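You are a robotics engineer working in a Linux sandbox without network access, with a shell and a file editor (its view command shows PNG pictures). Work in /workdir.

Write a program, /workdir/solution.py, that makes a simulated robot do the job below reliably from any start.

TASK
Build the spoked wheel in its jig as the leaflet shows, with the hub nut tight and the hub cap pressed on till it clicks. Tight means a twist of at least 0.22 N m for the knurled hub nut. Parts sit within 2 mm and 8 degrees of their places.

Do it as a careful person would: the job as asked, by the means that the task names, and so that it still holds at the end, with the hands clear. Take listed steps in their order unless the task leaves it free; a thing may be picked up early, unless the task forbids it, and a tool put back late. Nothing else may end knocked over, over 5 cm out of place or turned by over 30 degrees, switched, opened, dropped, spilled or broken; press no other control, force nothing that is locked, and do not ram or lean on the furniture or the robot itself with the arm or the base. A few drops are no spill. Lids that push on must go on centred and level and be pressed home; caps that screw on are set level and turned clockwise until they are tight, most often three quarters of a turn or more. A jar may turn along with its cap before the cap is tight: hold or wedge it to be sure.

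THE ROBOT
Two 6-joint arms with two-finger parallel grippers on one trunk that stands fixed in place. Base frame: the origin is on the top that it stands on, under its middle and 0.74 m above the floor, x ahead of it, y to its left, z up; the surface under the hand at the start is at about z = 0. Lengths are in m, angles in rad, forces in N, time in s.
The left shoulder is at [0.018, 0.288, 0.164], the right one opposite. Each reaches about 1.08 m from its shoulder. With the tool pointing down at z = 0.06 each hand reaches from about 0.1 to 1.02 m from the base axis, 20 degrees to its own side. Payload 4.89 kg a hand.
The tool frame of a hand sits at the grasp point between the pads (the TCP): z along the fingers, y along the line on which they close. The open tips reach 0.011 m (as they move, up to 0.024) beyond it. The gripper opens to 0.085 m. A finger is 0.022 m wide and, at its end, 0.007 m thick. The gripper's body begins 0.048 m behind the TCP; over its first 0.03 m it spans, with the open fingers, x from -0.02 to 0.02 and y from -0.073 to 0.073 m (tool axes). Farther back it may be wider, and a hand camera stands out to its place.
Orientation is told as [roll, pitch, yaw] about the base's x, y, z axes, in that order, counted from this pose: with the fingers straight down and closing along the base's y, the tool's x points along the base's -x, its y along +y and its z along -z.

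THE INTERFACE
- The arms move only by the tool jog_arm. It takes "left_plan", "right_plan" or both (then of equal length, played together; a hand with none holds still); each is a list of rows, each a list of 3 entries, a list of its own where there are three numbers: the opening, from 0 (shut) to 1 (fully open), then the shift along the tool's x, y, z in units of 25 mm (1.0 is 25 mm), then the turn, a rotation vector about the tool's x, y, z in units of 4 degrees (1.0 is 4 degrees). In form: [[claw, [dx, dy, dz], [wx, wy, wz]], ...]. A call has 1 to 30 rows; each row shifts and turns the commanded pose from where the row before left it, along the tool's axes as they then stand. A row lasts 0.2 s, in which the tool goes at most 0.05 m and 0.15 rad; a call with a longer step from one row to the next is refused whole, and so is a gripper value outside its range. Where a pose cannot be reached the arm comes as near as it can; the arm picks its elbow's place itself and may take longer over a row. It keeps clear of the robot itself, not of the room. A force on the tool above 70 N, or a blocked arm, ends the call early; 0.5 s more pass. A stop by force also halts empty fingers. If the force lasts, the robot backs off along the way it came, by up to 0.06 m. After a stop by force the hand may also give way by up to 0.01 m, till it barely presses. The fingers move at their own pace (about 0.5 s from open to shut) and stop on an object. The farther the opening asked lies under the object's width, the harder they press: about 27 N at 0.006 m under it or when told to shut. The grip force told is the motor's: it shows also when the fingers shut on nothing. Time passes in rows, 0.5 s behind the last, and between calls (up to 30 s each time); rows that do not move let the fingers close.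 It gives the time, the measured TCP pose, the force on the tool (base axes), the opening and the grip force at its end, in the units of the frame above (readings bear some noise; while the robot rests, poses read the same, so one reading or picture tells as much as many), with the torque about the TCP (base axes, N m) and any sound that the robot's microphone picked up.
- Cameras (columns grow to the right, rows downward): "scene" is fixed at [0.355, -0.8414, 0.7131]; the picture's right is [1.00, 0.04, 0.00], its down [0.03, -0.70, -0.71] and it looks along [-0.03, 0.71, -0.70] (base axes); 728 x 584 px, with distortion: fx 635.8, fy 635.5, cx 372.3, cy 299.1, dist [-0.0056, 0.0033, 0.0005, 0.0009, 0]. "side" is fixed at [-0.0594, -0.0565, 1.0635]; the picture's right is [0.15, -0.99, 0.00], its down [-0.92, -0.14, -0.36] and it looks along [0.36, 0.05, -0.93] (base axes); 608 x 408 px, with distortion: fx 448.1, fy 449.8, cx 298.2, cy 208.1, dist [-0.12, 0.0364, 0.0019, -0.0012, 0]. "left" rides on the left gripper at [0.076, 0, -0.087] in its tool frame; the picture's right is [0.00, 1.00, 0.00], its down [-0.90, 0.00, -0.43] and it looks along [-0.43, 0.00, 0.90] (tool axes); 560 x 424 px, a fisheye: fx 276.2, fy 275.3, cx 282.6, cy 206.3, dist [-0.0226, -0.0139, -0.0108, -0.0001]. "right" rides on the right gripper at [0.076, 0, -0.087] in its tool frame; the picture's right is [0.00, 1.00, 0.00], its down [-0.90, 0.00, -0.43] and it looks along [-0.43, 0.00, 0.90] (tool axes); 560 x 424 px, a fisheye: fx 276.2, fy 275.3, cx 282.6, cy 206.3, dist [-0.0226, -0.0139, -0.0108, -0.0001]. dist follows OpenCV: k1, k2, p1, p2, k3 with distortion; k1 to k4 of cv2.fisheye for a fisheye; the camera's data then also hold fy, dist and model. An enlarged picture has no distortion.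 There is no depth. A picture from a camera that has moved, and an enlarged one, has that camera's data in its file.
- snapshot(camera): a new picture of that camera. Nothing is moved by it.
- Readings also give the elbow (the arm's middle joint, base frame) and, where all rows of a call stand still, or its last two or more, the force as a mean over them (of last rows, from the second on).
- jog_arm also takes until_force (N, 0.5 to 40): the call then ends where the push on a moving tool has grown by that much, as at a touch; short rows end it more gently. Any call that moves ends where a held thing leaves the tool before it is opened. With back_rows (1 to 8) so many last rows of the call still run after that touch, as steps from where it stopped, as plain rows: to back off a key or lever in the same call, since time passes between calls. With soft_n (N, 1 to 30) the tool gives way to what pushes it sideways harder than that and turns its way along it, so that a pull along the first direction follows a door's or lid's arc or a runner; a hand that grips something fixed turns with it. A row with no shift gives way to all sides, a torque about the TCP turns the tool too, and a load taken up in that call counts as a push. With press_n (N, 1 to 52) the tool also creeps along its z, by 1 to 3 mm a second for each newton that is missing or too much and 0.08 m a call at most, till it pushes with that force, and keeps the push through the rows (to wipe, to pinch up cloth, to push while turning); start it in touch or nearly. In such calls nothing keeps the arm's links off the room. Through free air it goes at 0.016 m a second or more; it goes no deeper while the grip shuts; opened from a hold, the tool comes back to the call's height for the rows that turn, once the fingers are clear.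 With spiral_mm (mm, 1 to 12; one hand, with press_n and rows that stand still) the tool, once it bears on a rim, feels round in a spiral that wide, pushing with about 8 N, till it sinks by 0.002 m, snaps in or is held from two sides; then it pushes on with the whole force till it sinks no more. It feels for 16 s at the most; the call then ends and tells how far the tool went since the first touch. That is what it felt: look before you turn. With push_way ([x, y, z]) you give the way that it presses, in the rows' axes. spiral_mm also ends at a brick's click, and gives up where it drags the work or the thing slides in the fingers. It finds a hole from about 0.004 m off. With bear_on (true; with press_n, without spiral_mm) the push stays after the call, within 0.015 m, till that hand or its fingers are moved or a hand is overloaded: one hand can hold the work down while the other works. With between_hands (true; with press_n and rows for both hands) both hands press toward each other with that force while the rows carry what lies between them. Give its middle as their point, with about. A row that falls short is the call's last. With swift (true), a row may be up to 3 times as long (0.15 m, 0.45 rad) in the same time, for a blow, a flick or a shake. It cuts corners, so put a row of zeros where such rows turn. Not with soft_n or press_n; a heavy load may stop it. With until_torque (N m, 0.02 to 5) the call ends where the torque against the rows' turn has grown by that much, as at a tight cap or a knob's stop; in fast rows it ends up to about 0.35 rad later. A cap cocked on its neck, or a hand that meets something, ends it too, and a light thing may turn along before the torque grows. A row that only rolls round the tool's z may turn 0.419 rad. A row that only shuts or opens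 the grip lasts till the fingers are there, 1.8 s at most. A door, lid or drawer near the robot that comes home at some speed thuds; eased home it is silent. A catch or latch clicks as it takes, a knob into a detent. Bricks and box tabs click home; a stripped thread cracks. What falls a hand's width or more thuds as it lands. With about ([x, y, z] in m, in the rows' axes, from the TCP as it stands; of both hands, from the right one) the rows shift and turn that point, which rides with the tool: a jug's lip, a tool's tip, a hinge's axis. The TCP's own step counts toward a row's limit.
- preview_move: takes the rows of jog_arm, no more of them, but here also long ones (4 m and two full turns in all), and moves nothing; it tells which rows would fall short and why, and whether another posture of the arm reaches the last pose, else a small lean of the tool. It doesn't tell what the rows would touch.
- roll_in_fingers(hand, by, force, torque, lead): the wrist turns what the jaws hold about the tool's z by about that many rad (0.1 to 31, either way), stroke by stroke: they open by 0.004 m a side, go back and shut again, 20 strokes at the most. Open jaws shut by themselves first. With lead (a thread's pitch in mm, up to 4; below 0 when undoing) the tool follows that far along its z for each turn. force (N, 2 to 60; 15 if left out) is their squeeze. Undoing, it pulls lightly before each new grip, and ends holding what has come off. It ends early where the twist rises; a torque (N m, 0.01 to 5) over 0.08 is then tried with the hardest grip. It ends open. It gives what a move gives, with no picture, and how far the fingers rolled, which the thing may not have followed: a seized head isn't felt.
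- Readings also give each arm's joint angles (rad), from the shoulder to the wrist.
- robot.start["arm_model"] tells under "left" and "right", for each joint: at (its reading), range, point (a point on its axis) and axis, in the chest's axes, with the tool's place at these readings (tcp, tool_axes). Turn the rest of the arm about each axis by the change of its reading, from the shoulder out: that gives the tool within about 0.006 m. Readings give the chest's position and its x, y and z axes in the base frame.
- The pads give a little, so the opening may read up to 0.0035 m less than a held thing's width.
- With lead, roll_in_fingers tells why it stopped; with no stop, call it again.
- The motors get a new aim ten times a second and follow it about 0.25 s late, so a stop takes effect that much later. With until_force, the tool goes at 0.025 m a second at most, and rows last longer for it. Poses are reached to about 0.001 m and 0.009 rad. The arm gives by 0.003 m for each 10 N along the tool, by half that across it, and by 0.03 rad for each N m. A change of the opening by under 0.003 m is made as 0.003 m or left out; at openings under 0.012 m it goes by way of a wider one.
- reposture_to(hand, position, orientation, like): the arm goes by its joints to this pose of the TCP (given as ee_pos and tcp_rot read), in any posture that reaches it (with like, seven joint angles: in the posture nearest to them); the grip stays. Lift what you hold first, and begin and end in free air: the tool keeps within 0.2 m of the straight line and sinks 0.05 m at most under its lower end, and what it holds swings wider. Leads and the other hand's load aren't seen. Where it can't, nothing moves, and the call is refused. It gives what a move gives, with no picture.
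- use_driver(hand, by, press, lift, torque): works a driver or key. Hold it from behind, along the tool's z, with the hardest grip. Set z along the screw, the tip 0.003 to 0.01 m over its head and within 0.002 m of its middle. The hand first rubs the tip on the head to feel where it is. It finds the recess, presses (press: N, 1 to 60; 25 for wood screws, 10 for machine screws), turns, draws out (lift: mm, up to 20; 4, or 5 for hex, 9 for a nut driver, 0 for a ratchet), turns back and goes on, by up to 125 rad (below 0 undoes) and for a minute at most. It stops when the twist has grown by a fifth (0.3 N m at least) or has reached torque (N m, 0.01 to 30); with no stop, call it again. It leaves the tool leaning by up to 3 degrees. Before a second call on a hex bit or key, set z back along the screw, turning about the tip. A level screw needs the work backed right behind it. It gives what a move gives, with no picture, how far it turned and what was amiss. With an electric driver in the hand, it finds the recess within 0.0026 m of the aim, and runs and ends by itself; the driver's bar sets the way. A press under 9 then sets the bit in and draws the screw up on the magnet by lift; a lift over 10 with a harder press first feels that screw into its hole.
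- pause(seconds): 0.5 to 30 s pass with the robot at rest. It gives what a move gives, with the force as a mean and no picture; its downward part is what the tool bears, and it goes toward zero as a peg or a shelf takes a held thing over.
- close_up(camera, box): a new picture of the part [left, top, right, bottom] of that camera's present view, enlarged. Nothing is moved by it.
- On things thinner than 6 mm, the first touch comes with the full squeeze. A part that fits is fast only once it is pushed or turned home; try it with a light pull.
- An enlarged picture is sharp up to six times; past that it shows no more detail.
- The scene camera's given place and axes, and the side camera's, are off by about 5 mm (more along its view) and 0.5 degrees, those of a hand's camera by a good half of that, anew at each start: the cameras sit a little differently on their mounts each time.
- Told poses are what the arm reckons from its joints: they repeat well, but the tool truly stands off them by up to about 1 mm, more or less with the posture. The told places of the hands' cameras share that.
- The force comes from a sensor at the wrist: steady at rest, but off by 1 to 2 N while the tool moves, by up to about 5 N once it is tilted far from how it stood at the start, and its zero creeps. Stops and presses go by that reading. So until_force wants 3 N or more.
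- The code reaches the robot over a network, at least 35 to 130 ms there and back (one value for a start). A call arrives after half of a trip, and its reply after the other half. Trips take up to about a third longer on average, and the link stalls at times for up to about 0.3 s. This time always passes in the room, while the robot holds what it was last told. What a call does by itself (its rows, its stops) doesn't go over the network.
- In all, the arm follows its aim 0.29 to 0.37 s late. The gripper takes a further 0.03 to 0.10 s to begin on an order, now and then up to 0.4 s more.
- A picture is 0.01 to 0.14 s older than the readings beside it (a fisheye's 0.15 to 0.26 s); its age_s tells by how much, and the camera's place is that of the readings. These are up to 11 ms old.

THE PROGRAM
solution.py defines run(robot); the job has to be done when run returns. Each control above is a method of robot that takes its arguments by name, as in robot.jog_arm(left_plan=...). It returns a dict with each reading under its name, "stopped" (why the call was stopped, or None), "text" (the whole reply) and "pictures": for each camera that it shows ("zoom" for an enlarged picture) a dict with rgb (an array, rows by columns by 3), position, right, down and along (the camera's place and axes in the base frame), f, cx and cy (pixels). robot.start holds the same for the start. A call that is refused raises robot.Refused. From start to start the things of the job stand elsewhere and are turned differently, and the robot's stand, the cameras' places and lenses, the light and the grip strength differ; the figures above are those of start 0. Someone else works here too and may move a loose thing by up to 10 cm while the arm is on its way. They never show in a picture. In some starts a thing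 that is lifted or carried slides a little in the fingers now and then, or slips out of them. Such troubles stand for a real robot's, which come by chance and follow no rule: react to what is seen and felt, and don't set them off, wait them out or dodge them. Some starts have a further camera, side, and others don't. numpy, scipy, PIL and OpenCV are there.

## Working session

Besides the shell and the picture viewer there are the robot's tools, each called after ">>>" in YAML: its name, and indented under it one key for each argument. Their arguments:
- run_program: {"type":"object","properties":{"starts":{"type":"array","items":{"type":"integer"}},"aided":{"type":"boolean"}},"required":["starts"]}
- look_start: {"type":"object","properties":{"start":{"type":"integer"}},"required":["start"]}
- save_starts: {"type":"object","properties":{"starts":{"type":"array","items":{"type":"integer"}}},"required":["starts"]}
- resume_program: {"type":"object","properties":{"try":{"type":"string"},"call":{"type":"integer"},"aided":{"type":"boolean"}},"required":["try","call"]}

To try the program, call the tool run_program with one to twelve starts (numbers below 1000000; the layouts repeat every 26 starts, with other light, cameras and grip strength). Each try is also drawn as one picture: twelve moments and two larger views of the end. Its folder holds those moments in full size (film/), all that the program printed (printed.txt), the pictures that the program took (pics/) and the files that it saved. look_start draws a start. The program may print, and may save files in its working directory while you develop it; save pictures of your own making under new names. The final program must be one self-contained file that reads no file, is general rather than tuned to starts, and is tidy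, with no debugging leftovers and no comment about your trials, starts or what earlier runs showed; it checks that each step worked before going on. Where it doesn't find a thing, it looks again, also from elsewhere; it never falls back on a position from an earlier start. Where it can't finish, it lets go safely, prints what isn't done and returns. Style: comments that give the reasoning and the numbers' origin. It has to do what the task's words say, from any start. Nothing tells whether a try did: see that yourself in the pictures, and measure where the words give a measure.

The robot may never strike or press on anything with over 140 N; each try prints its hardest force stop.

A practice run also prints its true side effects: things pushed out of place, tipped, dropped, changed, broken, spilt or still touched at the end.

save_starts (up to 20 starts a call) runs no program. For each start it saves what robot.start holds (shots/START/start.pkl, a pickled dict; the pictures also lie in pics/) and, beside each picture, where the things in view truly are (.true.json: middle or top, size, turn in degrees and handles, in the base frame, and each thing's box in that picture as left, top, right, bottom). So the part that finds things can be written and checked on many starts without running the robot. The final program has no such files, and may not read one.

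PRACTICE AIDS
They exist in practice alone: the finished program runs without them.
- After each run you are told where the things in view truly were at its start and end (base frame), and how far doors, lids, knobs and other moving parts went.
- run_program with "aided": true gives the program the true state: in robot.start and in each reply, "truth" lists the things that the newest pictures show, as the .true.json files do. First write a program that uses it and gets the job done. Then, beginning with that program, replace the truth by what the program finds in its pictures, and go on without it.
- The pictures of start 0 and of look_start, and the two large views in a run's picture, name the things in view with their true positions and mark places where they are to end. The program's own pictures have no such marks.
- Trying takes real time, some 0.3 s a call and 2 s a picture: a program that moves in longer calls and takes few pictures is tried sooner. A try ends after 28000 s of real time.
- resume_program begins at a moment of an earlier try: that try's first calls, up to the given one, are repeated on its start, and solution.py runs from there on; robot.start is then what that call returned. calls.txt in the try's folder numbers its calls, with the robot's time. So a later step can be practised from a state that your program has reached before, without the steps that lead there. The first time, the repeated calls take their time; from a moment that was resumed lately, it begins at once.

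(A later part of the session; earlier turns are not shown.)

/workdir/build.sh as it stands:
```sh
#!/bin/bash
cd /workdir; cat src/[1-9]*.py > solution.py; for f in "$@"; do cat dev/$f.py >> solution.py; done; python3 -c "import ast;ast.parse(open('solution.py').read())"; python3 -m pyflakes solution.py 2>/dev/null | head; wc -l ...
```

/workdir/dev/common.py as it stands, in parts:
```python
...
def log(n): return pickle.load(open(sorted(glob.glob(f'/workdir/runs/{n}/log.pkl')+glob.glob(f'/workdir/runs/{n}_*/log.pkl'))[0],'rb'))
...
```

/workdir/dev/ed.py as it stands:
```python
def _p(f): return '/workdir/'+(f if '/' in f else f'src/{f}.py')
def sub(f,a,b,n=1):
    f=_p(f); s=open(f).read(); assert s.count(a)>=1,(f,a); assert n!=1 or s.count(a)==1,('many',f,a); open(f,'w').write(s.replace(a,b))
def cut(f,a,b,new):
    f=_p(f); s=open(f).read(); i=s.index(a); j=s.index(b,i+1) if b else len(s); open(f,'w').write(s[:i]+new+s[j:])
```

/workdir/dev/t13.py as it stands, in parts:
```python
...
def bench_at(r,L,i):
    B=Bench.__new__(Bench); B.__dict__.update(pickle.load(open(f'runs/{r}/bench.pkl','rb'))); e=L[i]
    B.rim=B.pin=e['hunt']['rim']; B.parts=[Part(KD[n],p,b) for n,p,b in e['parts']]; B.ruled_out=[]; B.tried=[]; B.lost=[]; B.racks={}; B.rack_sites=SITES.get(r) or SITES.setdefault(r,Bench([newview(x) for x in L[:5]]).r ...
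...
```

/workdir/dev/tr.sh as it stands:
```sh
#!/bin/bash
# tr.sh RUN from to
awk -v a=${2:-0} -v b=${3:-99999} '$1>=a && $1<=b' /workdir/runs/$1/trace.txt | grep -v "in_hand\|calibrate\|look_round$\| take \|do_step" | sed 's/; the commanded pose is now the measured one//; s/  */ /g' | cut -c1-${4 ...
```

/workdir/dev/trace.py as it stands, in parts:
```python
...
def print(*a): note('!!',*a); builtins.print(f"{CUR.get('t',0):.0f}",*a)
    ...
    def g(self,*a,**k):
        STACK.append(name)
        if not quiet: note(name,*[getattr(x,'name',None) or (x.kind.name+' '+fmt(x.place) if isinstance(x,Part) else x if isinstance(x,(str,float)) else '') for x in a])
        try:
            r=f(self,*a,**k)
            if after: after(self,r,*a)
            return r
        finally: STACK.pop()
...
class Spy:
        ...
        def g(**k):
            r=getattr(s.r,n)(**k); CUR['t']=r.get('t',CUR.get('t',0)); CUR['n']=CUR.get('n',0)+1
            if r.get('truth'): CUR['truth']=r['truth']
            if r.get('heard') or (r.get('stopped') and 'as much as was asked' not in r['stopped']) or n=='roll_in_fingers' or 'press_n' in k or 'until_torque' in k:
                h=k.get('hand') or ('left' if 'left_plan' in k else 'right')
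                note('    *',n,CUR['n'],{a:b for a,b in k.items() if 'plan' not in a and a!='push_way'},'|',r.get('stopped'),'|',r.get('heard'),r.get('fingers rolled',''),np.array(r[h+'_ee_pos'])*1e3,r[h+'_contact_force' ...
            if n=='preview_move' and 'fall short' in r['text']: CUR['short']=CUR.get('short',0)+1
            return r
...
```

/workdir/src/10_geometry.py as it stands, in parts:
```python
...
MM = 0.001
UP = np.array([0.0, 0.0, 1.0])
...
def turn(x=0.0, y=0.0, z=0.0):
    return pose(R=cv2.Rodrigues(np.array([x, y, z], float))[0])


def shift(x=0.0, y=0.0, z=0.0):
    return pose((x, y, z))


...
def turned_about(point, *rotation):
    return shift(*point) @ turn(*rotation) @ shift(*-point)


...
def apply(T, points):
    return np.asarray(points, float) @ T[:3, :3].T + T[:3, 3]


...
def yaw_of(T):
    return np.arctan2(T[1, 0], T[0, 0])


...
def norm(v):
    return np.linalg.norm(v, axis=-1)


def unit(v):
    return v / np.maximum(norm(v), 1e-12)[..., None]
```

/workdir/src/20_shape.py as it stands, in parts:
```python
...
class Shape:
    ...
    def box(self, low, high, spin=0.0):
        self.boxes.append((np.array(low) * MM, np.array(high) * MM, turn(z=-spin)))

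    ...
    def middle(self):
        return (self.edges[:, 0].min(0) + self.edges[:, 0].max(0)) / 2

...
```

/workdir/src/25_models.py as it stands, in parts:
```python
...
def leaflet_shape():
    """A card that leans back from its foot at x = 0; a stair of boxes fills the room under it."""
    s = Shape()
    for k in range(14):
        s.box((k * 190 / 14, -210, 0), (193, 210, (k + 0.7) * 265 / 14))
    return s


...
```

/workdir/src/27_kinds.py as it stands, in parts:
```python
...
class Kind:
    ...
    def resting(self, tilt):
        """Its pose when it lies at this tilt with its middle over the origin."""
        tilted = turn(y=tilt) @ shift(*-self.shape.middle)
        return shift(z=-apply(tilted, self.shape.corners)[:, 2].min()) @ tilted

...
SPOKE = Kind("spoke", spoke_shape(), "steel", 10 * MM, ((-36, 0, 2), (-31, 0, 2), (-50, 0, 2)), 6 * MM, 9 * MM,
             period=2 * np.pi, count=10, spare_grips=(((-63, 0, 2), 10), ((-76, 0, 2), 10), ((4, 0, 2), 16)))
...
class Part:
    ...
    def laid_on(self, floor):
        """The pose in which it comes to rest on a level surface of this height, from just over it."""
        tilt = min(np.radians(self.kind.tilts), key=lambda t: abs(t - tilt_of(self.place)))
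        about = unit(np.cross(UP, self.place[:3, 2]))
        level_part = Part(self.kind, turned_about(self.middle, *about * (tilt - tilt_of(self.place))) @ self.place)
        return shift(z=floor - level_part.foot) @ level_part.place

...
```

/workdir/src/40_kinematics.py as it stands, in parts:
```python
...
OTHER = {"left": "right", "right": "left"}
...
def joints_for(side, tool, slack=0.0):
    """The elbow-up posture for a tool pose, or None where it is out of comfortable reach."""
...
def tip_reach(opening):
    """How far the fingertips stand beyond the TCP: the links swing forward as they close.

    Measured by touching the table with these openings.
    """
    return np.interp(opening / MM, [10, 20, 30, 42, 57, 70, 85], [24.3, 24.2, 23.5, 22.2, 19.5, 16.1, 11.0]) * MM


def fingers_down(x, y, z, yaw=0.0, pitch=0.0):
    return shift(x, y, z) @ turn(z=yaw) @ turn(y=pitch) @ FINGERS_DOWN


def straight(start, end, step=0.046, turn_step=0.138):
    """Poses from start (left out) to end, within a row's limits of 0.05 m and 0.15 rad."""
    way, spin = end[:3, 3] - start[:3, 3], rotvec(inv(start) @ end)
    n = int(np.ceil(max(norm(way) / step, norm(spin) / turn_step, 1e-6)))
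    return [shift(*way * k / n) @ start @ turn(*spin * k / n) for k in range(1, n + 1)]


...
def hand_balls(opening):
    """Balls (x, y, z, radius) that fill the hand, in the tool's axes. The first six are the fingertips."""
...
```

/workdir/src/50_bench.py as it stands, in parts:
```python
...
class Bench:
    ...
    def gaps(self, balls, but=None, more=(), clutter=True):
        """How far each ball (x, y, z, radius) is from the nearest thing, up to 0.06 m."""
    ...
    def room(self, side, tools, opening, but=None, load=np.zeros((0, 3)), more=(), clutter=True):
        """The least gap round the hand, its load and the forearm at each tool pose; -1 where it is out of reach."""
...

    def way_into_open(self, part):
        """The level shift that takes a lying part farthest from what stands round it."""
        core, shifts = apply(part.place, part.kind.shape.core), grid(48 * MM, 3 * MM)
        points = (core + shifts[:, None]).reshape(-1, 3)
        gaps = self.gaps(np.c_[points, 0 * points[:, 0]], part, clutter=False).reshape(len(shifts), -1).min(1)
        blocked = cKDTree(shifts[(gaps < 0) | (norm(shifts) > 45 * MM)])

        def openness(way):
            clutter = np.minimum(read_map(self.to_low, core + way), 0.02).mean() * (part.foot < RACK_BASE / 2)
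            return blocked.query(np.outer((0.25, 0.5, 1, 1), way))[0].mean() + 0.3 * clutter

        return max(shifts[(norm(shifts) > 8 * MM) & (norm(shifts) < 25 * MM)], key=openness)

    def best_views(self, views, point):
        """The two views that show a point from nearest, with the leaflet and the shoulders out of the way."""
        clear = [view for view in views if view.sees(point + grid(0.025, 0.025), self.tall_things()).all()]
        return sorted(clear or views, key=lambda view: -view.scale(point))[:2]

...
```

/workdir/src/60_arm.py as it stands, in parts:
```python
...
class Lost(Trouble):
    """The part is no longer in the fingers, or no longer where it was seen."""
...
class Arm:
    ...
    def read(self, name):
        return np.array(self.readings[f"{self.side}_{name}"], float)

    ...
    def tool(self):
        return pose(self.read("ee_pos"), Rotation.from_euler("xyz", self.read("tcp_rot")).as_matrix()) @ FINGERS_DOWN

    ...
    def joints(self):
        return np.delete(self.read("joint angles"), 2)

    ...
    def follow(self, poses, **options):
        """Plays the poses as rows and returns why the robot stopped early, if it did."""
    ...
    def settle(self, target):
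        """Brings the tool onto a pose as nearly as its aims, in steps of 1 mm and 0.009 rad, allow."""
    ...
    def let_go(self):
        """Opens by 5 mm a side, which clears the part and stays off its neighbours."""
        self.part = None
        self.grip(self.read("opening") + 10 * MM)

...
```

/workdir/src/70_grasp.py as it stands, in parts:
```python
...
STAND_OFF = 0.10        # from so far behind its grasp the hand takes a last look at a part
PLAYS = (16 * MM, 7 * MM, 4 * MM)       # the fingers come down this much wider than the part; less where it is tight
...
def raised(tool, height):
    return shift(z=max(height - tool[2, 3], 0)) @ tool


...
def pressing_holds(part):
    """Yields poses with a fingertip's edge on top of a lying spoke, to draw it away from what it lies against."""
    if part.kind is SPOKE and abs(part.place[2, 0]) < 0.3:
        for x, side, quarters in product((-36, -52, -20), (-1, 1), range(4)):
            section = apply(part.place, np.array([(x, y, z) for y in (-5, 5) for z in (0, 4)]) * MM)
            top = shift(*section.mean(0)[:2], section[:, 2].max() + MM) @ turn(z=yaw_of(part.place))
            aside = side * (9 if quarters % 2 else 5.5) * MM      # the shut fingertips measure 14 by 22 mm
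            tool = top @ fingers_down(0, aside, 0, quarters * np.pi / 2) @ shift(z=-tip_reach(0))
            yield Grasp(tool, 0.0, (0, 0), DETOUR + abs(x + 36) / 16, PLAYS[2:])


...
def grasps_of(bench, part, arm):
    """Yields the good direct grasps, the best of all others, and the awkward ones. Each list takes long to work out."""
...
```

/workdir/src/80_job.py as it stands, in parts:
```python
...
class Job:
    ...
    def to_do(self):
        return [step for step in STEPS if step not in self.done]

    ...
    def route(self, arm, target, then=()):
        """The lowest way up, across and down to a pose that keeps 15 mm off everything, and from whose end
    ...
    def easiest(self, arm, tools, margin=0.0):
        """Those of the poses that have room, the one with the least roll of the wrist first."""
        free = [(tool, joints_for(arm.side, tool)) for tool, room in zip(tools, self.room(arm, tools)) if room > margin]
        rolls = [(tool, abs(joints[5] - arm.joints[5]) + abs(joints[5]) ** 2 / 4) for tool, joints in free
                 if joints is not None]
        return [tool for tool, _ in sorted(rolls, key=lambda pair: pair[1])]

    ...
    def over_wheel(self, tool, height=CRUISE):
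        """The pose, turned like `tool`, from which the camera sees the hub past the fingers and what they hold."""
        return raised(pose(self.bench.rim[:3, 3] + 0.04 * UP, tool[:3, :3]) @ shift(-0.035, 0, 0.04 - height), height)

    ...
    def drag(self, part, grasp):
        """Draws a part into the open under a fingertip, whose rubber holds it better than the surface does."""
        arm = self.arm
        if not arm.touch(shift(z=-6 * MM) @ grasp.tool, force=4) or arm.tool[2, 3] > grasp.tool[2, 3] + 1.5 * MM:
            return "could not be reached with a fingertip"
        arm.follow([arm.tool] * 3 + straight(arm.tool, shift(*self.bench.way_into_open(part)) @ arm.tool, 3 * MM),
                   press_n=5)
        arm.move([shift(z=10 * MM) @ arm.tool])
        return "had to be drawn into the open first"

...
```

View /workdir/view/a.jpg

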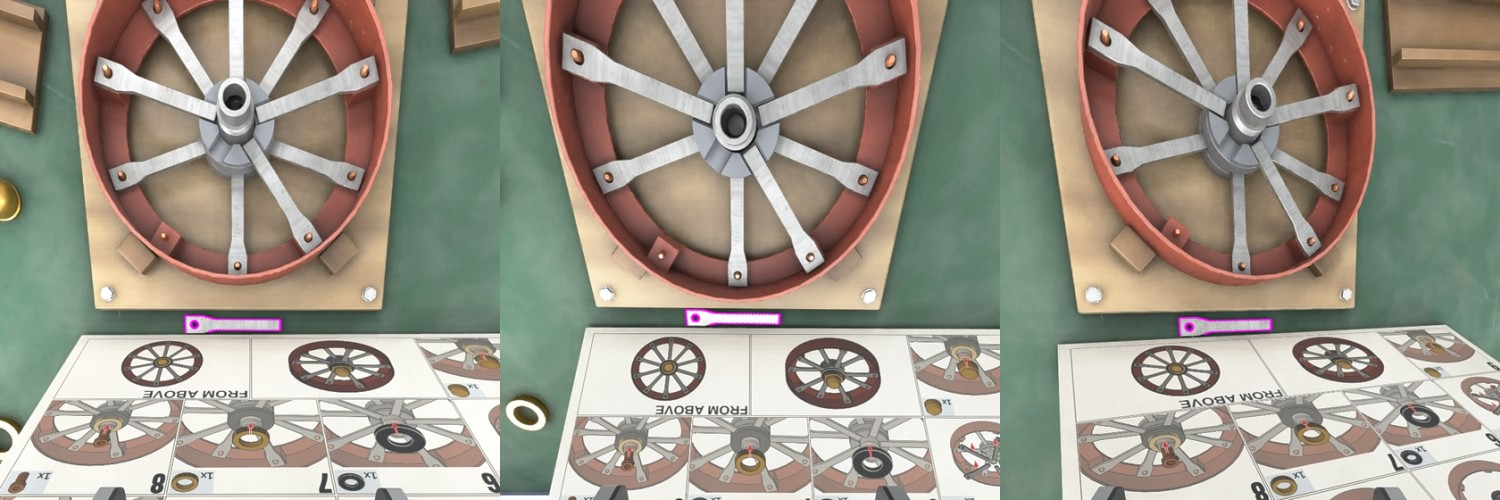

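```bash
cd /workdir && python3 - <<'EOF'
exec(open('dev/ed.py').read())
sub('70_grasp','product((-36, -52, -20), (-1, 1), range(4))','product((-36, -52, -20), (-1, -0.35, 0, 0.35, 1), range(4))')
sub('70_grasp',"with a fingertip's edge on top of","with the fingertips on top of")
sub('70_grasp',"DETOUR + abs(x + 36) / 16, PLAYS[2:])","DETOUR + abs(x + 36) / 16 + abs(side) / 2, PLAYS[2:])")
EOF
./build.sh trace; cat > dev/t29.py <<'EOF'
import sys; sys.argv=['x']; __name__='x'
exec(open('dev/t13.py').read())
r='038_start3'; L=log(r); i=182; e=L[i]; B=bench_at(r,L,i); print(B.leaflet[:2,3],np.degrees(yaw_of(B.leaflet)))
P=Part(SPOKE,shift(.4501,-.0407)@turn(z=-np.pi/2)@SPOKE.resting(0))
for s in OTHER: print(s,np.sort(B.room(s,[h.tool for h in pressing_holds(P)],.004,P,clutter=False))[::-1][:6]*1e3)
print(B.way_into_open(P)); P=Part(SPOKE,shift(.4286,-.0229,.0145)@turn(z=-1.66)@SPOKE.resting(0)); print(B.way_into_open(P))
EOF
python3 dev/t29.py; cat src/20_shape.py | sed -n 1,110p | grep -v '^$' | head -95
```

```text
2364 solution.py
[0.455 0.025] 1.0
left [-1.92  -2.199 -2.478 -5.069 -5.348 -5.562]
right [-1.92  -2.199 -2.478 -5.069 -5.348 -5.562]
[-0.003 -0.021  0.   ]
[ 0.015 -0.018  0.   ]
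# --------------------------------------------------------------------------
# Wire models
# --------------------------------------------------------------------------
class Shape:
    """A thing's edges, to be matched with pictures, and its solids, which hide edges.
    The builders take millimetres; z is the thing's own axis, z = 0 its foot.
    """
    def __init__(self, grace=0.0):
        # One row per edge sample: point, direction, and the normal of the face (or zero) that has to
        # look at the camera for the edge to show, or at most by the sine `grace` away from it.
        self.edges, self.grace = np.zeros((0, 3, 3)), grace
        self.tubes, self.boxes, self.limbs = [], [], []
    def _add(self, points, directions, facing=(0, 0, 0)):
        rows = np.stack(np.broadcast_arrays(points * MM, unit(directions), facing), axis=1)
        self.edges = np.concatenate([self.edges, rows])
    def line(self, a, b, n, spin=0.0, facing=(0, 0, 0)):
        a, b, facing = apply(turn(z=spin), [a, b, facing])
        self._add(a + (np.arange(n)[:, None] + 0.5) / n * (b - a), b - a, facing)
    def circle(self, r, z, n, at=(0, 0), arc=(0, 2 * np.pi), brow=None):
        """With `brow`, a soft edge above a wall that leans in by so much: it shows only as a skyline."""
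        a = arc[0] + (np.arange(n) + 0.5) / n * (arc[1] - arc[0])
        c, s = np.cos(a), np.sin(a)
        self._add(np.c_[at[0] + r * c, at[1] + r * s, z + 0 * a], np.c_[-s, c, 0 * a],
                  (0, 0, 0) if brow is None else -np.c_[c, s, brow + 0 * a])
    def tube(self, inner, outer, z0, z1, at=(0, 0), outline=0):
        """A round solid; `outline` samples on either side follow its silhouette."""
        self.tubes.append(np.array([*at, inner, outer, z0, z1]) * MM)
        for k in range(outline):
            self.limbs.append(np.array([*at, z0 + (k + 0.5) / outline * (z1 - z0), outer]) * MM)
    def box(self, low, high, spin=0.0):
        self.boxes.append((np.array(low) * MM, np.array(high) * MM, turn(z=-spin)))
    @cached_property
    def middle(self):
        return (self.edges[:, 0].min(0) + self.edges[:, 0].max(0)) / 2
    @cached_property
    def corners(self):
        """Points round the rims of all solids: whichever way the thing lies, it rests on some of them."""
        a = np.arange(16) * np.pi / 8
        points = [np.c_[x + r * np.cos(a), y + r * np.sin(a), z + 0 * a]
                  for x, y, _, r, *ends in self.tubes for z in ends]
        points += [apply(inv(back), list(product(*zip(low, high)))) for low, high, back in self.boxes]
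        return np.concatenate(points)
    @cached_property
    def radius(self):
        return norm(self.corners - self.middle).max()
    @cached_property
    def core(self):
        """Points that fill its solids."""
        ticks = np.arange(-15, 16) * 3 * MM
        points = self.middle + np.array(list(product(ticks, repeat=3)))
        return points[self.distance(points) < -MM]
    def seen_from(self, eye):
        """Points and directions of all edges and silhouettes, and which of them face the eye."""
        points, directions, facing = self.edges.transpose(1, 0, 2)
        rays = unit(eye - points)
        end_on = np.abs((rays * directions).sum(1)) > 0.8
        rows = [(points, directions, ((rays * facing).sum(1) >= -self.grace) & ~end_on)]
        if self.limbs:
            limbs = np.array(self.limbs)
            towards = eye[:2] - limbs[:, :2]
            half = np.arccos(np.minimum(limbs[:, 3] / np.maximum(norm(towards), 1e-9), 1))
            for side in (-1, 1):
                a = np.arctan2(towards[:, 1], towards[:, 0]) + side * half
                rows.append((limbs[:, :3] + limbs[:, 3:] * np.c_[np.cos(a), np.sin(a), 0 * a],
                             np.tile(UP, (len(a), 1)), half > 0.3))
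        return [np.concatenate(column) for column in zip(*rows)]
    def hides(self, points, eye, grow=-0.15 * MM):
        """Which of the points lie behind a solid, made thicker by `grow`, as the eye sees it."""
        ray = eye - points
        ray = np.where(np.abs(ray) < 1e-9, 1e-9, ray)
        hidden = np.zeros(len(points), bool)
        for x, y, inner, outer, z0, z1 in self.tubes:
            ta, tb = (z0 - grow - points[:, 2]) / ray[:, 2], (z1 + grow - points[:, 2]) / ray[:, 2]
            t0, t1 = np.maximum(np.minimum(ta, tb), 0), np.minimum(np.maximum(ta, tb), 1)
            p, d = points[:, :2] - (x, y), ray[:, :2]
            nearest = np.minimum(np.maximum(-(p * d).sum(1) / (d * d).sum(1), t0), t1)
            near, first, last = (norm(p + t[:, None] * d) for t in (nearest, t0, t1))
            hidden |= (t1 > t0) & (near < outer + grow) & (np.maximum(first, last) > inner - grow)
        for low, high, back in self.boxes:
            p, d = apply(back, points), apply(back, ray) + 1e-12
            ta, tb = (low - grow - p) / d, (high + grow - p) / d
            hidden |= np.maximum(np.minimum(ta, tb).max(1), 0) < np.minimum(np.maximum(ta, tb).min(1), 1)
        return hidden
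    def distance(self, points):
        """How far the points lie from the nearest solid; below zero inside one."""
        gaps = []
        for x, y, inner, outer, z0, z1 in self.tubes:
            r, z = norm(points[:, :2] - (x, y)), points[:, 2]
            gaps.append(np.c_[np.maximum(r - outer, inner - r if inner else -outer), np.maximum(z0 - z, z - z1)])
        for low, high, back in self.boxes:
            p = apply(back, points)
            gaps.append(np.maximum(low - p, p - high))
        return np.min([norm(np.maximum(g, 0)) + np.minimum(g.max(1), 0) for g in gaps], axis=0)
```

```bash
cd /workdir && python3 - <<'EOF'
exec(open('dev/ed.py').read())
cut('50_bench','    def way_into_open','    def best_views','''    def way_into_open(self, part, side, tool):
        """The level shift, free for a lying part and the hand on it, to where the open fingers have most room."""
        core, fingers = apply(part.place, part.kind.shape.core), hand_balls(part.kind.width + 16 * MM)
        core, ways = np.c_[core, 0 * core[:, 0]], [0 * UP]
        least = min(self.gaps(core, part, clutter=False).min(), 0) - 0.5 * MM
        for bearing in yaw_of(part.place) + np.arange(24) * np.pi / 12:
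            line = np.outer(np.arange(4, 65, 4) * MM, (np.cos(bearing), np.sin(bearing), 0))
            free = self.room(side, [shift(*way) @ tool for way in line], 0.0, part, clutter=False) > 0
            free &= [self.gaps(core + (*way, 0), part, clutter=False).min() > least for way in line]
            ways += list(line[np.logical_and.accumulate(free)])

        def room_after(way):
            x, y, _ = part.middle + way
            borne = self.gaps(np.array([[x, y, part.foot - 2 * MM, 0]]), part, clutter=False)[0] < 0
            grasp = fingers_down(x, y, part.foot * borne + tip_reach(0) + 6 * MM, yaw_of(part.place))
            gap = self.gaps(np.c_[apply(grasp, fingers[:, :3]), fingers[:, 3]], part, clutter=False).min()
            return min(gap, 5 * MM) - 0.03 * norm(way)

        return max(ways[1:] or ways, key=room_after)

''')
cut('80_job','        arm.follow([arm.tool] * 3 + straight(arm.tool, shift(*self.bench.way_into_open','        return "had to be','''        way = self.bench.way_into_open(part, arm.side, grasp.tool)
        arm.follow([arm.tool] * 3 + straight(arm.tool, shift(*way) @ arm.tool, 3 * MM), press_n=5)
        arm.follow([shift(z=10 * MM) @ arm.tool] * 2)
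''')
sub('25_models','''        s.box((k * 190 / 14, -210, 0), (193, 210, (k + 0.7) * 265 / 14))''','''        s.box((k * 190 / 14, -210, 0), (193, 210, (k + 0.7) * 265 / 14 if k else 3))''')
sub('25_models','''    """A card that leans back from its foot at x = 0; a stair of boxes fills the room under it."""''','''    """A card that leans back from its foot, just behind x = 0; a stair of boxes fills the room under it."""''')
EOF
./build.sh trace; cat > dev/t29.py <<'EOF'
import sys; sys.argv=['x']; __name__='x'
exec(open('dev/t13.py').read())
def chain(B,P):
    out=[]
    for k in range(6):
        B.parts.append(P); G=next((G for G in grasps_of(B,P,A) if G),[]); g=min(G,key=lambda g:g.cost,default=None)
        if g and not g.width: w=B.way_into_open(P,g.side,g.tool)
        B.parts.pop()
        if not g or g.width: return out+[g and (round(g.opening*1e3),round(float(g.cost),1))]
        out.append((w[:2]*1e3).round().tolist()); P.place=shift(*w)@P.place
        if B.gaps(np.r_[P.middle[:2],P.foot-2*MM,0][None],clutter=False)[0]>0: P.place=P.laid_on(0)
    return out
for r,cases in (('038_start3',[(.4501,-.0407,0,-90),(.4286,-.0229,.0145,-95),(.277,.1064,0,1),(.1676,-.079,0,90)]),('037_start12',[(.2535,-.1914,0,0),(.1645,-.0135,0,-87),(.3067,-.2588,0,90)]),('037_start18',[(.4442,.0434,0,-88),(.248,.111,0,2),(.2738,.2458,0,-85)])):
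    L=log(r); i=[k for k,e in enumerate(L) if 'hunt' in e][-1]; e=L[i]; B=bench_at(r,L,i); B.parts=[p for p in B.parts if p.built or p.kind is not SPOKE]
    m=re.findall(r"\[\s*([-\d.]+)\s+([-\d.]+)\s+[-\d.]+\s*\] yaw ([-\d.]+)",next(l for l in open(f'runs/{r}/trace.txt') if ' racks [' in l and 'tilt' in l)); B.racks={k:shift(float(x)*MM,float(y)*MM)@turn(z=np.radians(float(a))) for k,(x,y,a) in enumerate(m)}
    class A: tool=e['tool']; side=e['hand']; joints=joints_for(e['hand'],e['tool'],.05)
    for x,y,z,a in cases: print(r,x,y,chain(B,Part(SPOKE,shift(x,y,z)@turn(z=np.radians(a))@SPOKE.resting(0))),flush=True)
EOF
time python3 dev/t29.py
```

```text
2371 solution.py
038_start3 0.4501 -0.0407 [[-1.0, -4.0], [0.0, -8.0], [0.0, -4.0], [0.0, -4.0], [0.0, -4.0], [0.0, -4.0]]
038_start3 0.4286 -0.0229 [[5.0, 56.0], (17, 2.3)]
038_start3 0.277 0.1064 [[-7.0, 23.0], (26, 1.1)]
038_start3 0.1676 -0.079 [[-24.0, 0.0], (26, 0.9)]
037_start12 0.2535 -0.1914 [[-56.0, 0.0], (17, 2.1)]
037_start12 0.1645 -0.0135 [[-32.0, -36.0], (26, 2.4)]
037_start12 0.3067 -0.2588 [[16.0, -0.0], (14, 5.6)]
037_start18 0.4442 0.0434 [[21.0, -11.0], (26, 1.1)]
037_start18 0.248 0.111 [[41.0, 25.0], (26, 0.9)]
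037_start18 0.2738 0.2458 [[15.0, -7.0], (26, 1.5)]
real	1m31.010s
user	1m31.395s
sys	0m0.530s
```

```bash
cd /workdir && python3 - <<'EOF'
exec(open('dev/ed.py').read())
sub('50_bench','''            gap = self.gaps(np.c_[apply(grasp, fingers[:, :3]), fingers[:, 3]], part, clutter=False).min()
            return min(gap, 5 * MM) - 0.03 * norm(way)
''','''            gaps = self.gaps(np.c_[apply(grasp, fingers[:, :3]), fingers[:, 3]], part, clutter=False)
            return np.minimum(gaps, 10 * MM).sum() - 0.03 * norm(way)
''')
EOF
./build.sh trace; python3 dev/t29.py
cat > dev/hang.py <<'EOF'


# ---- DEV ONLY: lets the round parts fall from just over the hub
_ffs4=Job.feel_for_seat; DONE4=set()
def ffs4(self,target,kind):
    a=self.arm; rng=CUR.setdefault('rng4',np.random.default_rng(int(self.robot.start['pictures']['left']['rgb'].sum())%2**31))
    if kind is not SPOKE and kind not in DONE4:
        DONE4.add(kind); o=np.r_[rng.uniform(1.5,4.5)*unit(rng.normal(size=2)),5]*MM
        a.settle(shift(*o)@turned_about(a.part.middle,*rng.uniform(-.25,.25)*a.tool[:3,1])@a.tool); part=a.part; a.let_go(); raise Lost(part,'DROPPED')
    return _ffs4(self,target,kind)
Job.feel_for_seat=ffs4
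_ts4=Job.look_round
def lr4(self,p):
    CUR['lr4']=CUR.get('lr4',{}); n=CUR['lr4'][self.to_do[0].name]=CUR['lr4'].get(self.to_do[0].name,0)+1
    if n>6: raise SystemError('too many hunts')
    return _ts4(self,p)
Job.look_round=lr4
EOF
./build.sh trace hang
```

```text
2371 solution.py
038_start3 0.4501 -0.0407 [[0.0, -64.0], [0.0, -64.0], (32, 8.7)]
038_start3 0.4286 -0.0229 [[5.0, 56.0], (17, 2.3)]
038_start3 0.277 0.1064 [[9.0, 35.0], (26, 0.4)]
038_start3 0.1676 -0.079 [[-28.0, 0.0], (26, 0.6)]
037_start12 0.2535 -0.1914 [[-64.0, 0.0], (17, 2.0)]
037_start12 0.1645 -0.0135 [[-40.0, -45.0], (26, 1.1)]
037_start12 0.3067 -0.2588 [[24.0, -14.0], (26, 1.6)]
037_start18 0.4442 0.0434 [[24.0, 46.0], (26, 0.4)]
037_start18 0.248 0.111 [[41.0, 25.0], (26, 0.9)]
037_start18 0.2738 0.2458 [[22.0, -10.0], (26, 1.3)]
2388 solution.py
```

>>> run_program:
  starts: [18,7,4]
  aided: true

```text
start 18: the program ran to its end; ended at 1800 s after 890 calls; force stops 0; side effects: none; picture: runs/039_start18/film.png
truly, at the start (base frame, m): wheel hub middle [0.293, 0.419, 0.031], turned -93.0 degrees; slotted hub ring middle [0.392, 0.154, 0.008], turned 81.0 degrees; hub cover middle [0.356, -0.2, 0.005], turned -117.0 degrees; steel spoke middle [0.213, 0.309, 0.022], turned 4.0 degrees; steel spoke middle [0.216, 0.271, 0.022], turned 4.0 degrees; steel spoke middle [0.22, 0.232, 0.022], turned 6.0 degrees; steel spoke middle [0.223, 0.193, 0.022], turned 7.0 degrees; steel spoke middle [0.227, 0.154, 0.022], turned 5.0 degrees; steel spoke middle [0.17, -0.205, 0.022], turned 23.0 degrees; steel spoke middle [0.184, -0.241, 0.022], turned 21.0 degrees; steel spoke middle [0.199, -0.278, 0.022], turned 20.0 degrees; steel spoke middle [0.213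, -0.314, 0.022], turned 21.0 degrees; steel spoke middle [0.227, -0.35, 0.022], turned 23.0 degrees; flanged axle bush middle [0.314, -0.276, 0.018], turned -19.0 degrees; knurled hub nut middle [0.435, -0.313, 0.006], turned -75.0 degrees; domed hub cap middle [0.564, -0.385, 0.012], turned -64.0 degrees
truly, at the end (base frame, m): wheel hub middle [0.306, -0.034, 0.046], turned -164.0 degrees; slotted hub ring middle [0.306, -0.035, 0.04], turned 87.0 degrees; hub cover middle [0.306, -0.034, 0.052], turned -120.0 degrees; steel spoke middle [0.257, -0.069, 0.029], turned -143.0 degrees; steel spoke middle [0.324, -0.092, 0.029], turned -71.0 degrees; steel spoke middle [0.258, 0.001, 0.029], turned 144.0 degrees; steel spoke middle [0.325, 0.023, 0.029], turned 72.0 degrees; steel spoke middle [0.366, -0.035, 0.029], turned 1.0 degrees; steel spoke middle [0.355, 0.001, 0.046], turned 38.0 degrees; steel spoke middle [0.288, 0.023, 0.046], turned 109.0 degrees; steel spoke middle [0.287, -0.092, 0.046], turned -107.0 degrees; steel spoke middle [0.355, -0.071, 0.046], turned -35.0 degrees; steel spoke middle [0.246, -0.034, 0.046], turned -180.0 degrees; flanged axle bush middle [0.306, -0.034, 0.067], turned -175.0 degrees; knurled hub nut middle [0.306, -0.034, 0.062], turned -116.0 degrees; domed hub cap middle [0.306, -0.034, 0.081], turned -62.0 degrees
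109 hub: the hub DROPPED
408 ring: the ring DROPPED
700 upper spoke 3: the spoke slipped out of the fingers
858 cover: the cover DROPPED
1048 nut: the nut DROPPED
1146 nut: the nut slipped out of the fingers
1194 nut: the nut slipped out of the fingers
1447 bush: the bush DROPPED
1510 bush: the bush slipped out of the fingers
1685 cap: the cap DROPPED
1800 The wheel is built, the nut is tight and the cap has clicked.
1800 END left 0 cpu 899 refusals 0

start 7: the program ran to its end; ended at 3627 s after 1395 calls; force stops 0; side effects: none; picture: runs/039_start7/film.png
truly, at the start (base frame, m): wheel hub middle [0.358, 0.211, 0.031], turned -40.0 degrees; slotted hub ring middle [0.366, 0.314, 0.008], turned 166.0 degrees; hub cover middle [0.396, -0.52, 0.005], turned 44.0 degrees; steel spoke middle [0.201, 0.233, 0.022], turned 5.0 degrees; steel spoke middle [0.206, 0.194, 0.022], turned 6.0 degrees; steel spoke middle [0.21, 0.155, 0.022], turned 7.0 degrees; steel spoke middle [0.215, 0.117, 0.022], turned 8.0 degrees; steel spoke middle [0.219, 0.078, 0.022], turned 7.0 degrees; steel spoke middle [0.275, -0.249, 0.022], turned -4.0 degrees; steel spoke middle [0.272, -0.288, 0.022], turned -6.0 degrees; steel spoke middle [0.268, -0.327, 0.022], turned -7.0 degrees; steel spoke middle [0.264, -0.365, 0.022], turned -6.0 degrees; steel spoke middle [0.26, -0.404, 0.022], turned -4.0 degrees; flanged axle bush middle [0.377, -0.302, 0.018], turned 141.0 degrees; knurled hub nut middle [0.413, -0.24, 0.006], turned 144.0 degrees; domed hub cap middle [0.463, -0.437, 0.012], turned 43.0 degrees
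truly, at the end (base frame, m): wheel hub middle [0.306, -0.085, 0.046], turned -87.0 degrees; slotted hub ring middle [0.195, 0.35, 0.008], turned -162.0 degrees; hub cover middle [0.343, 0.224, 0.005], turned 171.0 degrees; steel spoke middle [0.257, -0.121, 0.029], turned -146.0 degrees; steel spoke middle [0.294, 0.349, 0.002], turned 60.0 degrees; steel spoke middle [0.325, -0.143, 0.029], turned -74.0 degrees; steel spoke middle [0.597, 0.224, 0.002], turned -90.0 degrees; steel spoke middle [0.326, -0.027, 0.029], turned 70.0 degrees; steel spoke middle [0.367, -0.086, 0.029], turned -2.0 degrees; steel spoke middle [0.496, 0.249, 0.002], turned 90.0 degrees; steel spoke middle [0.419, 0.374, 0.002], turned 0.0 degrees; steel spoke middle [0.593, -0.401, 0.002], turned -149.0 degrees; steel spoke middle [0.469, -0.424, 0.002], turned 120.0 degrees; flanged axle bush middle [0.371, 0.123, 0.018], turned -142.0 degrees; knurled hub nut middle [0.42, -0.299, 0.006], turned -149.0 degrees; domed hub cap middle [0.445, 0.149, 0.012], turned 53.0 degrees
117 hub: the hub DROPPED
220 hub: the hub is caught in the wheel
324 hub: the hub is caught in the wheel
388 hub: the hub is caught in the wheel
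707 ring: the ring DROPPED
1066 cover: the cover DROPPED
1211 cover: the cover could not be reached, as the fingers met something
1309 nut: the nut DROPPED
1636 bush: the bush DROPPED
2390 bush: the bush was not between the fingers as they closed
2561 cap: the cap DROPPED
3415 lower spoke 3: the spoke is caught in the wheel
3491 lower spoke 3: the spoke is caught in the wheel
3627 lower spoke 3: the right hand has no way to where it is needed
3627 lower spoke 3: the right hand has no way to where it is needed
3627 lower spoke 3: the right hand has no way to where it is needed
3627 lower spoke 3: the right hand has no way to where it is needed
3627 lower spoke 3: the right hand has no way to where it is needed
3627 lower spoke 3: the right hand has no way to where it is needed
3627 lower spoke 3: the right hand has no way to where it is needed
3627 Not done: lower spoke 3, ring, upper spoke 1, upper spoke 2, upper spoke 3, upper spoke 4, upper spoke 5, cover, nut, bush, cap
3627 END left 11 cpu 2103 refusals 0

start 4: the program ran to its end; ended at 1972 s after 933 calls; force stops 0; side effects: none; picture: runs/039_start4/film.png
truly, at the start (base frame, m): wheel hub middle [0.584, 0.314, 0.031], turned -152.0 degrees; slotted hub ring middle [0.489, 0.173, 0.008], turned 27.0 degrees; hub cover middle [0.388, -0.221, 0.005], turned -31.0 degrees; steel spoke middle [0.286, 0.31, 0.022], turned 13.0 degrees; steel spoke middle [0.295, 0.272, 0.022], turned 13.0 degrees; steel spoke middle [0.305, 0.235, 0.022], turned 15.0 degrees; steel spoke middle [0.314, 0.197, 0.022], turned 16.0 degrees; steel spoke middle [0.324, 0.159, 0.022], turned 14.0 degrees; steel spoke middle [0.259, -0.223, 0.022], turned 1.0 degrees; steel spoke middle [0.259, -0.262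, 0.022], turned -1.0 degrees; steel spoke middle [0.259, -0.301, 0.022], turned -2.0 degrees; steel spoke middle [0.259, -0.34, 0.022], turned -1.0 degrees; steel spoke middle [0.259, -0.379, 0.022], turned 1.0 degrees; flanged axle bush middle [0.412, -0.311, 0.018], turned 77.0 degrees; knurled hub nut middle [0.052, -0.295, 0.006], turned 79.0 degrees; domed hub cap middle [0.442, -0.417, 0.012], turned 31.0 degrees
truly, at the end (base frame, m): wheel hub middle [0.306, -0.035, 0.046], turned -163.0 degrees; slotted hub ring middle [0.306, -0.035, 0.04], turned -55.0 degrees; hub cover middle [0.306, -0.034, 0.052], turned -31.0 degrees; steel spoke middle [0.355, -0.072, 0.046], turned -36.0 degrees; steel spoke middle [0.366, -0.035, 0.029], turned -1.0 degrees; steel spoke middle [0.256, -0.071, 0.029], turned -143.0 degrees; steel spoke middle [0.355, 0.0, 0.046], turned 36.0 degrees; steel spoke middle [0.325, 0.022, 0.029], turned 72.0 degrees; steel spoke middle [0.288, 0.022, 0.046], turned 108.0 degrees; steel spoke middle [0.287, -0.093, 0.046], turned -107.0 degrees; steel spoke middle [0.245, -0.035, 0.046], turned -179.0 degrees; steel spoke middle [0.325, -0.093, 0.029], turned -72.0 degrees; steel spoke middle [0.258, 0.0, 0.029], turned 145.0 degrees; flanged axle bush middle [0.306, -0.035, 0.067], turned -178.0 degrees; knurled hub nut middle [0.306, -0.035, 0.062], turned 117.0 degrees; domed hub cap middle [0.306, -0.035, 0.081], turned 52.0 degrees
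162 hub: the hub DROPPED
486 ring: the ring DROPPED
648 ring: the ring slipped out of the fingers
935 cover: the cover slipped out of the fingers
993 cover: the cover DROPPED
1189 nut: the nut DROPPED
1272 nut: the nut is caught in the wheel
1581 bush: the bush DROPPED
1689 bush: the bush slipped out of the fingers
1816 cap: the cap DROPPED
1972 The wheel is built, the nut is tight and the cap has clicked.
1972 END left 0 cpu 1105 refusals 0
```

```bash
cd /workdir; dev/tr.sh 039_start7 2561 3700 190 | grep -v "look_at\|unseated\|racks\|touch\|roll_in\| parts " | sed 's/np.float64//g' | cut -c1-170; tail -22 runs/039_start7/trace.txt | head -13 | cut -c1-150; tail -5 runs/039_start7/calls.txt
```

```text
2561.2 !! cap: the cap DROPPED
2561.2 look_round 
2571.6 strays #246 [301.6 -84.8 20. ] gone [] new [] [0.79, 0.79, 0.79, 0.79] 50s 0.14
2611.8 strays #252 [237.5 -65.9 31.6] gone [] new ['cap [237.6 -66.7 30. ] yaw -76 tilt 89'] [0.9, 0.9, 0.9, 0.83] 36s 0.04
2661.0 took right [305.7 -84. 101.8] yaw 89.6 tilt 0.3 None cost -0.1 op 0.0208 21.3
2661.0 set_down
2702.1 steady_rim 
2713.1 * jog_arm 1131 {'press_n': 15, 'bear_on': True} | None | None [306.8 36.8 80.2] [-1.7, 8.2, 17.6] [-0.05, 0.17, -0.17] 0.0
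2727.0 run_nut_up nut [306.5 -84.1 56.5] yaw -22.9 tilt 0.0
2956.9 took right [306.9 -84.9 86.2] yaw 37.1 tilt 0.5 None cost -0.1 op 0.0415 21.0
2956.9 set_down
3011.4 took right [308.1 -84.9 68.6] yaw 22.1 tilt 1.5 None cost -0.0 op 0.0559 21.2
3011.4 set_down
3063.3 took right [260.8 -85.8 65.6] yaw -0.9 tilt 14.3 None cost 2.3 op 0.01 18.0
3063.3 set_down
3113.6 took right [286.7 -27.4 63.4] yaw 106.4 tilt 0.7 None cost -0.1 op 0.01 15.8
3113.6 set_down
3160.1 took right [ 288.1 -141.7 63.3] yaw 71.6 tilt 0.4 None cost -0.1 op 0.01 14.6
3160.1 set_down
3211.6 took right [355.7 -48.6 63.4] yaw 34.1 tilt 0.3 None cost -0.1 op 0.01 13.9
3211.6 set_down
3263.1 took right [ 355.8 -121. 63.3] yaw -37.3 tilt 0.5 None cost -0.1 op 0.01 14.2
3263.1 set_down
3327.4 took right [305.9 -84.9 53.2] yaw 11.5 tilt 0.1 None cost -0.1 op 0.0552 21.3
3327.4 set_down
3412.3 close_on is caught in the wheel op 0.0108 0.01 0.026000000000000002 ((0.24723539144962414), 0) tips in part [-57.5 -0. 2.1]
3415.4 !! lower spoke 3: the spoke is caught in the wheel
3415.4 look_round 
3426.0 strays #278 [263.6 -42.4 20. ] gone [] new ['spoke [261.6 -44.7 31.2] yaw 148 tilt 4'] [0.91, 0.9, 0.48, 0.31] 97s 0.14
3487.7 close_on is caught in the wheel op 0.0103 0.01 0.017 None tips in part [-49.6 0. -4.1]
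3490.8 !! lower spoke 3: the spoke is caught in the wheel
3490.8 look_round 
3502.2 strays #286 [263.1 -44.1 20. ] gone [] new ['spoke [263. -44.4 30.9] yaw 150 tilt 4'] [0.91, 0.9, 0.9, 0.64] 96s 0.14
3566.2 took right [263.9 -40.9 50.6] yaw -30.9 tilt 16.9 None cost 2.8 op 0.0103 15.4
3566.2 set_down
3615.1 took right [252.8 -73.5 46.4] yaw 145.1 tilt 29.3 ((1.1), 0) cost 7.1 op 0.0319 21.2
3615.1 set_down
3627.4 !! lower spoke 3: the right hand has no way to where it is needed
3627.4 !! lower spoke 3: the right hand has no way to where it is needed
3627.4 !! lower spoke 3: the right hand has no way to where it is needed
3627.4 !! lower spoke 3: the right hand has no way to where it is needed
3627.4 !! lower spoke 3: the right hand has no way to where it is needed
3627.4 !! lower spoke 3: the right hand has no way to where it is needed
3627.4 !! lower spoke 3: the right hand has no way to where it is needed
3627.4 !! Not done: lower spoke 3, ring, upper spoke 1, upper spoke 2, upper spoke 3, upper spoke 4, upper spoke 5, cover, nut, bush, cap
3627.4 !! END left 11 cpu 2103 refusals 0
3580.7     #293 unseated_spokes RIM [307.4 -84.7   0. ] yaw -1.4 tilt 0.0 sup 0.87 
3580.7     #293 unseated_spokes spoke [403.4 -86.4  26.5] yaw -2.2 tilt 0.0 sup 0.97 
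3580.7     #293 unseated_spokes spoke [338.9   6.8  26.5] yaw 69.1 tilt 0.0 sup 0.96 
3580.7     #293 unseated_spokes spoke [ 227.9 -140.    26.5] yaw -146.3 tilt 0.0 sup 0.97 
3580.7     #293 unseated_spokes spoke [ 335.3 -177.2   26.5] yaw -74.1 tilt 0.0 sup 0.99 
3580.7 take cap [227.  -60.8  29.7] yaw -72.8 tilt 88.6 
3596.2     #294 look_at cap [227.8 -61.9  29.7] yaw -72.7 tilt 88.6 sup 0.78 
3596.2     #294 look_at cap [227.7 -61.9  29.7] yaw -72.7 tilt 88.6 sup 0.78 
3596.2     #294 look_at cap [228.2 -61.9  30.2] yaw -97.7 tilt 89.4 sup 0.82 
3607.9     touch False [ 0.2 -0.2  1.1] F [0.2 0.3 0.9]
3615.1   took right [252.8 -73.5  46.4] yaw 145.1 tilt 29.3 (np.float64(1.1), 0) cost 7.1 op 0.0319 21.2
3615.1 set_down
3624.3     touch True [ 0.9  0.1 12.2] F [-1.3 -1.7 -1.8]
1391 3616.1 s preview_move
1392 3621.9 s jog_arm
1393 3624.3 s jog_arm
1394 3625.9 s jog_arm
1395 3627.4 s jog_arm
```

```bash
cd /workdir && ./build.sh trace; cat > dev/t30.py <<'EOF'
import sys; sys.argv=['x']; __name__='x'
exec(open('dev/t13.py').read())
r='039_start7'; L=log(r); i=286; B=bench_at(r,L,i); B.parts=[Part(KD[n],p,b) for n,p,b in L[-1]['parts'] if n!='cap']
class A:
    side='right'; part=None; claw=.085; read=staticmethod(lambda n:.042); can_follow=staticmethod(lambda p:True); ready=fingers_down(.38,-.28,.38)
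J=Job.__new__(Job); J.bench=B; J.arm=A
for k in range(12):
    A.tool=fingers_down(.445,.149,.012,k*np.pi/6,1.1)@shift(z=-.02-STAND_OFF); A.joints=joints_for('right',A.tool,.02)
    if A.joints is None: continue
    T=J.easiest(A,[J.over_wheel(fingers_down(0,0,0,q*np.pi/4),.2) for q in range(8)])
    print(k,A.joints.round(2),(J.room(A,[A.tool])*1e3).round(),[joints_for('right',raised(A.tool,h),.02) is not None for h in(.145,.22,.3,.38)],[bool(J.route(A,t)) for t in T],bool(J.route(A,A.ready)),bool(J.route(A,raised(A.tool,.25))))
EOF
python3 dev/t30.py; ls runs/039_start7/film | tail -4
```

```text
2371 solution.py
4 [ 1.16  1.31  0.32  0.76  2.37 -0.55] [22.] [False, False, False, False] [False, False, False, False, False, False, False] False False
5 [ 1.24  0.84  1.37  1.84  2.63 -1.16] [14.] [True, True, True, True] [True, True, True, True, True, True, True] True True
6 [ 1.23  0.77  1.9   3.26  2.57 -2.24] [-23.] [True, True, True, True] [True, True, True, True, True, True, True] True True
7 [ 0.99  0.74  2.24  4.04  1.99 -2.92] [-21.] [True, True, True, True] [True, True, True, True, True, True, True] True False
8 [0.54 0.73 2.4  4.16 1.12 2.89] [-36.] [True, True, True, True] [True, True, True, True, True, True, True] True True
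9 [0.27 0.63 2.26 3.37 0.54 2.12] [4.] [True, True, True, True] [True, True, True, True, True, True, True] True True
10 [0.27 0.62 1.77 1.94 0.53 1.05] [-63.] [True, True, True, True] [True, True, True, True, True, True, True] True True
11 [0.38 0.95 1.04 1.1  0.8  0.52] [-91.] [True, True, True, True] [True, True, True, True, True, True, True] True True
08_2042s.png
09_2560s.png
10_3057s.png
11_3627s.png
```

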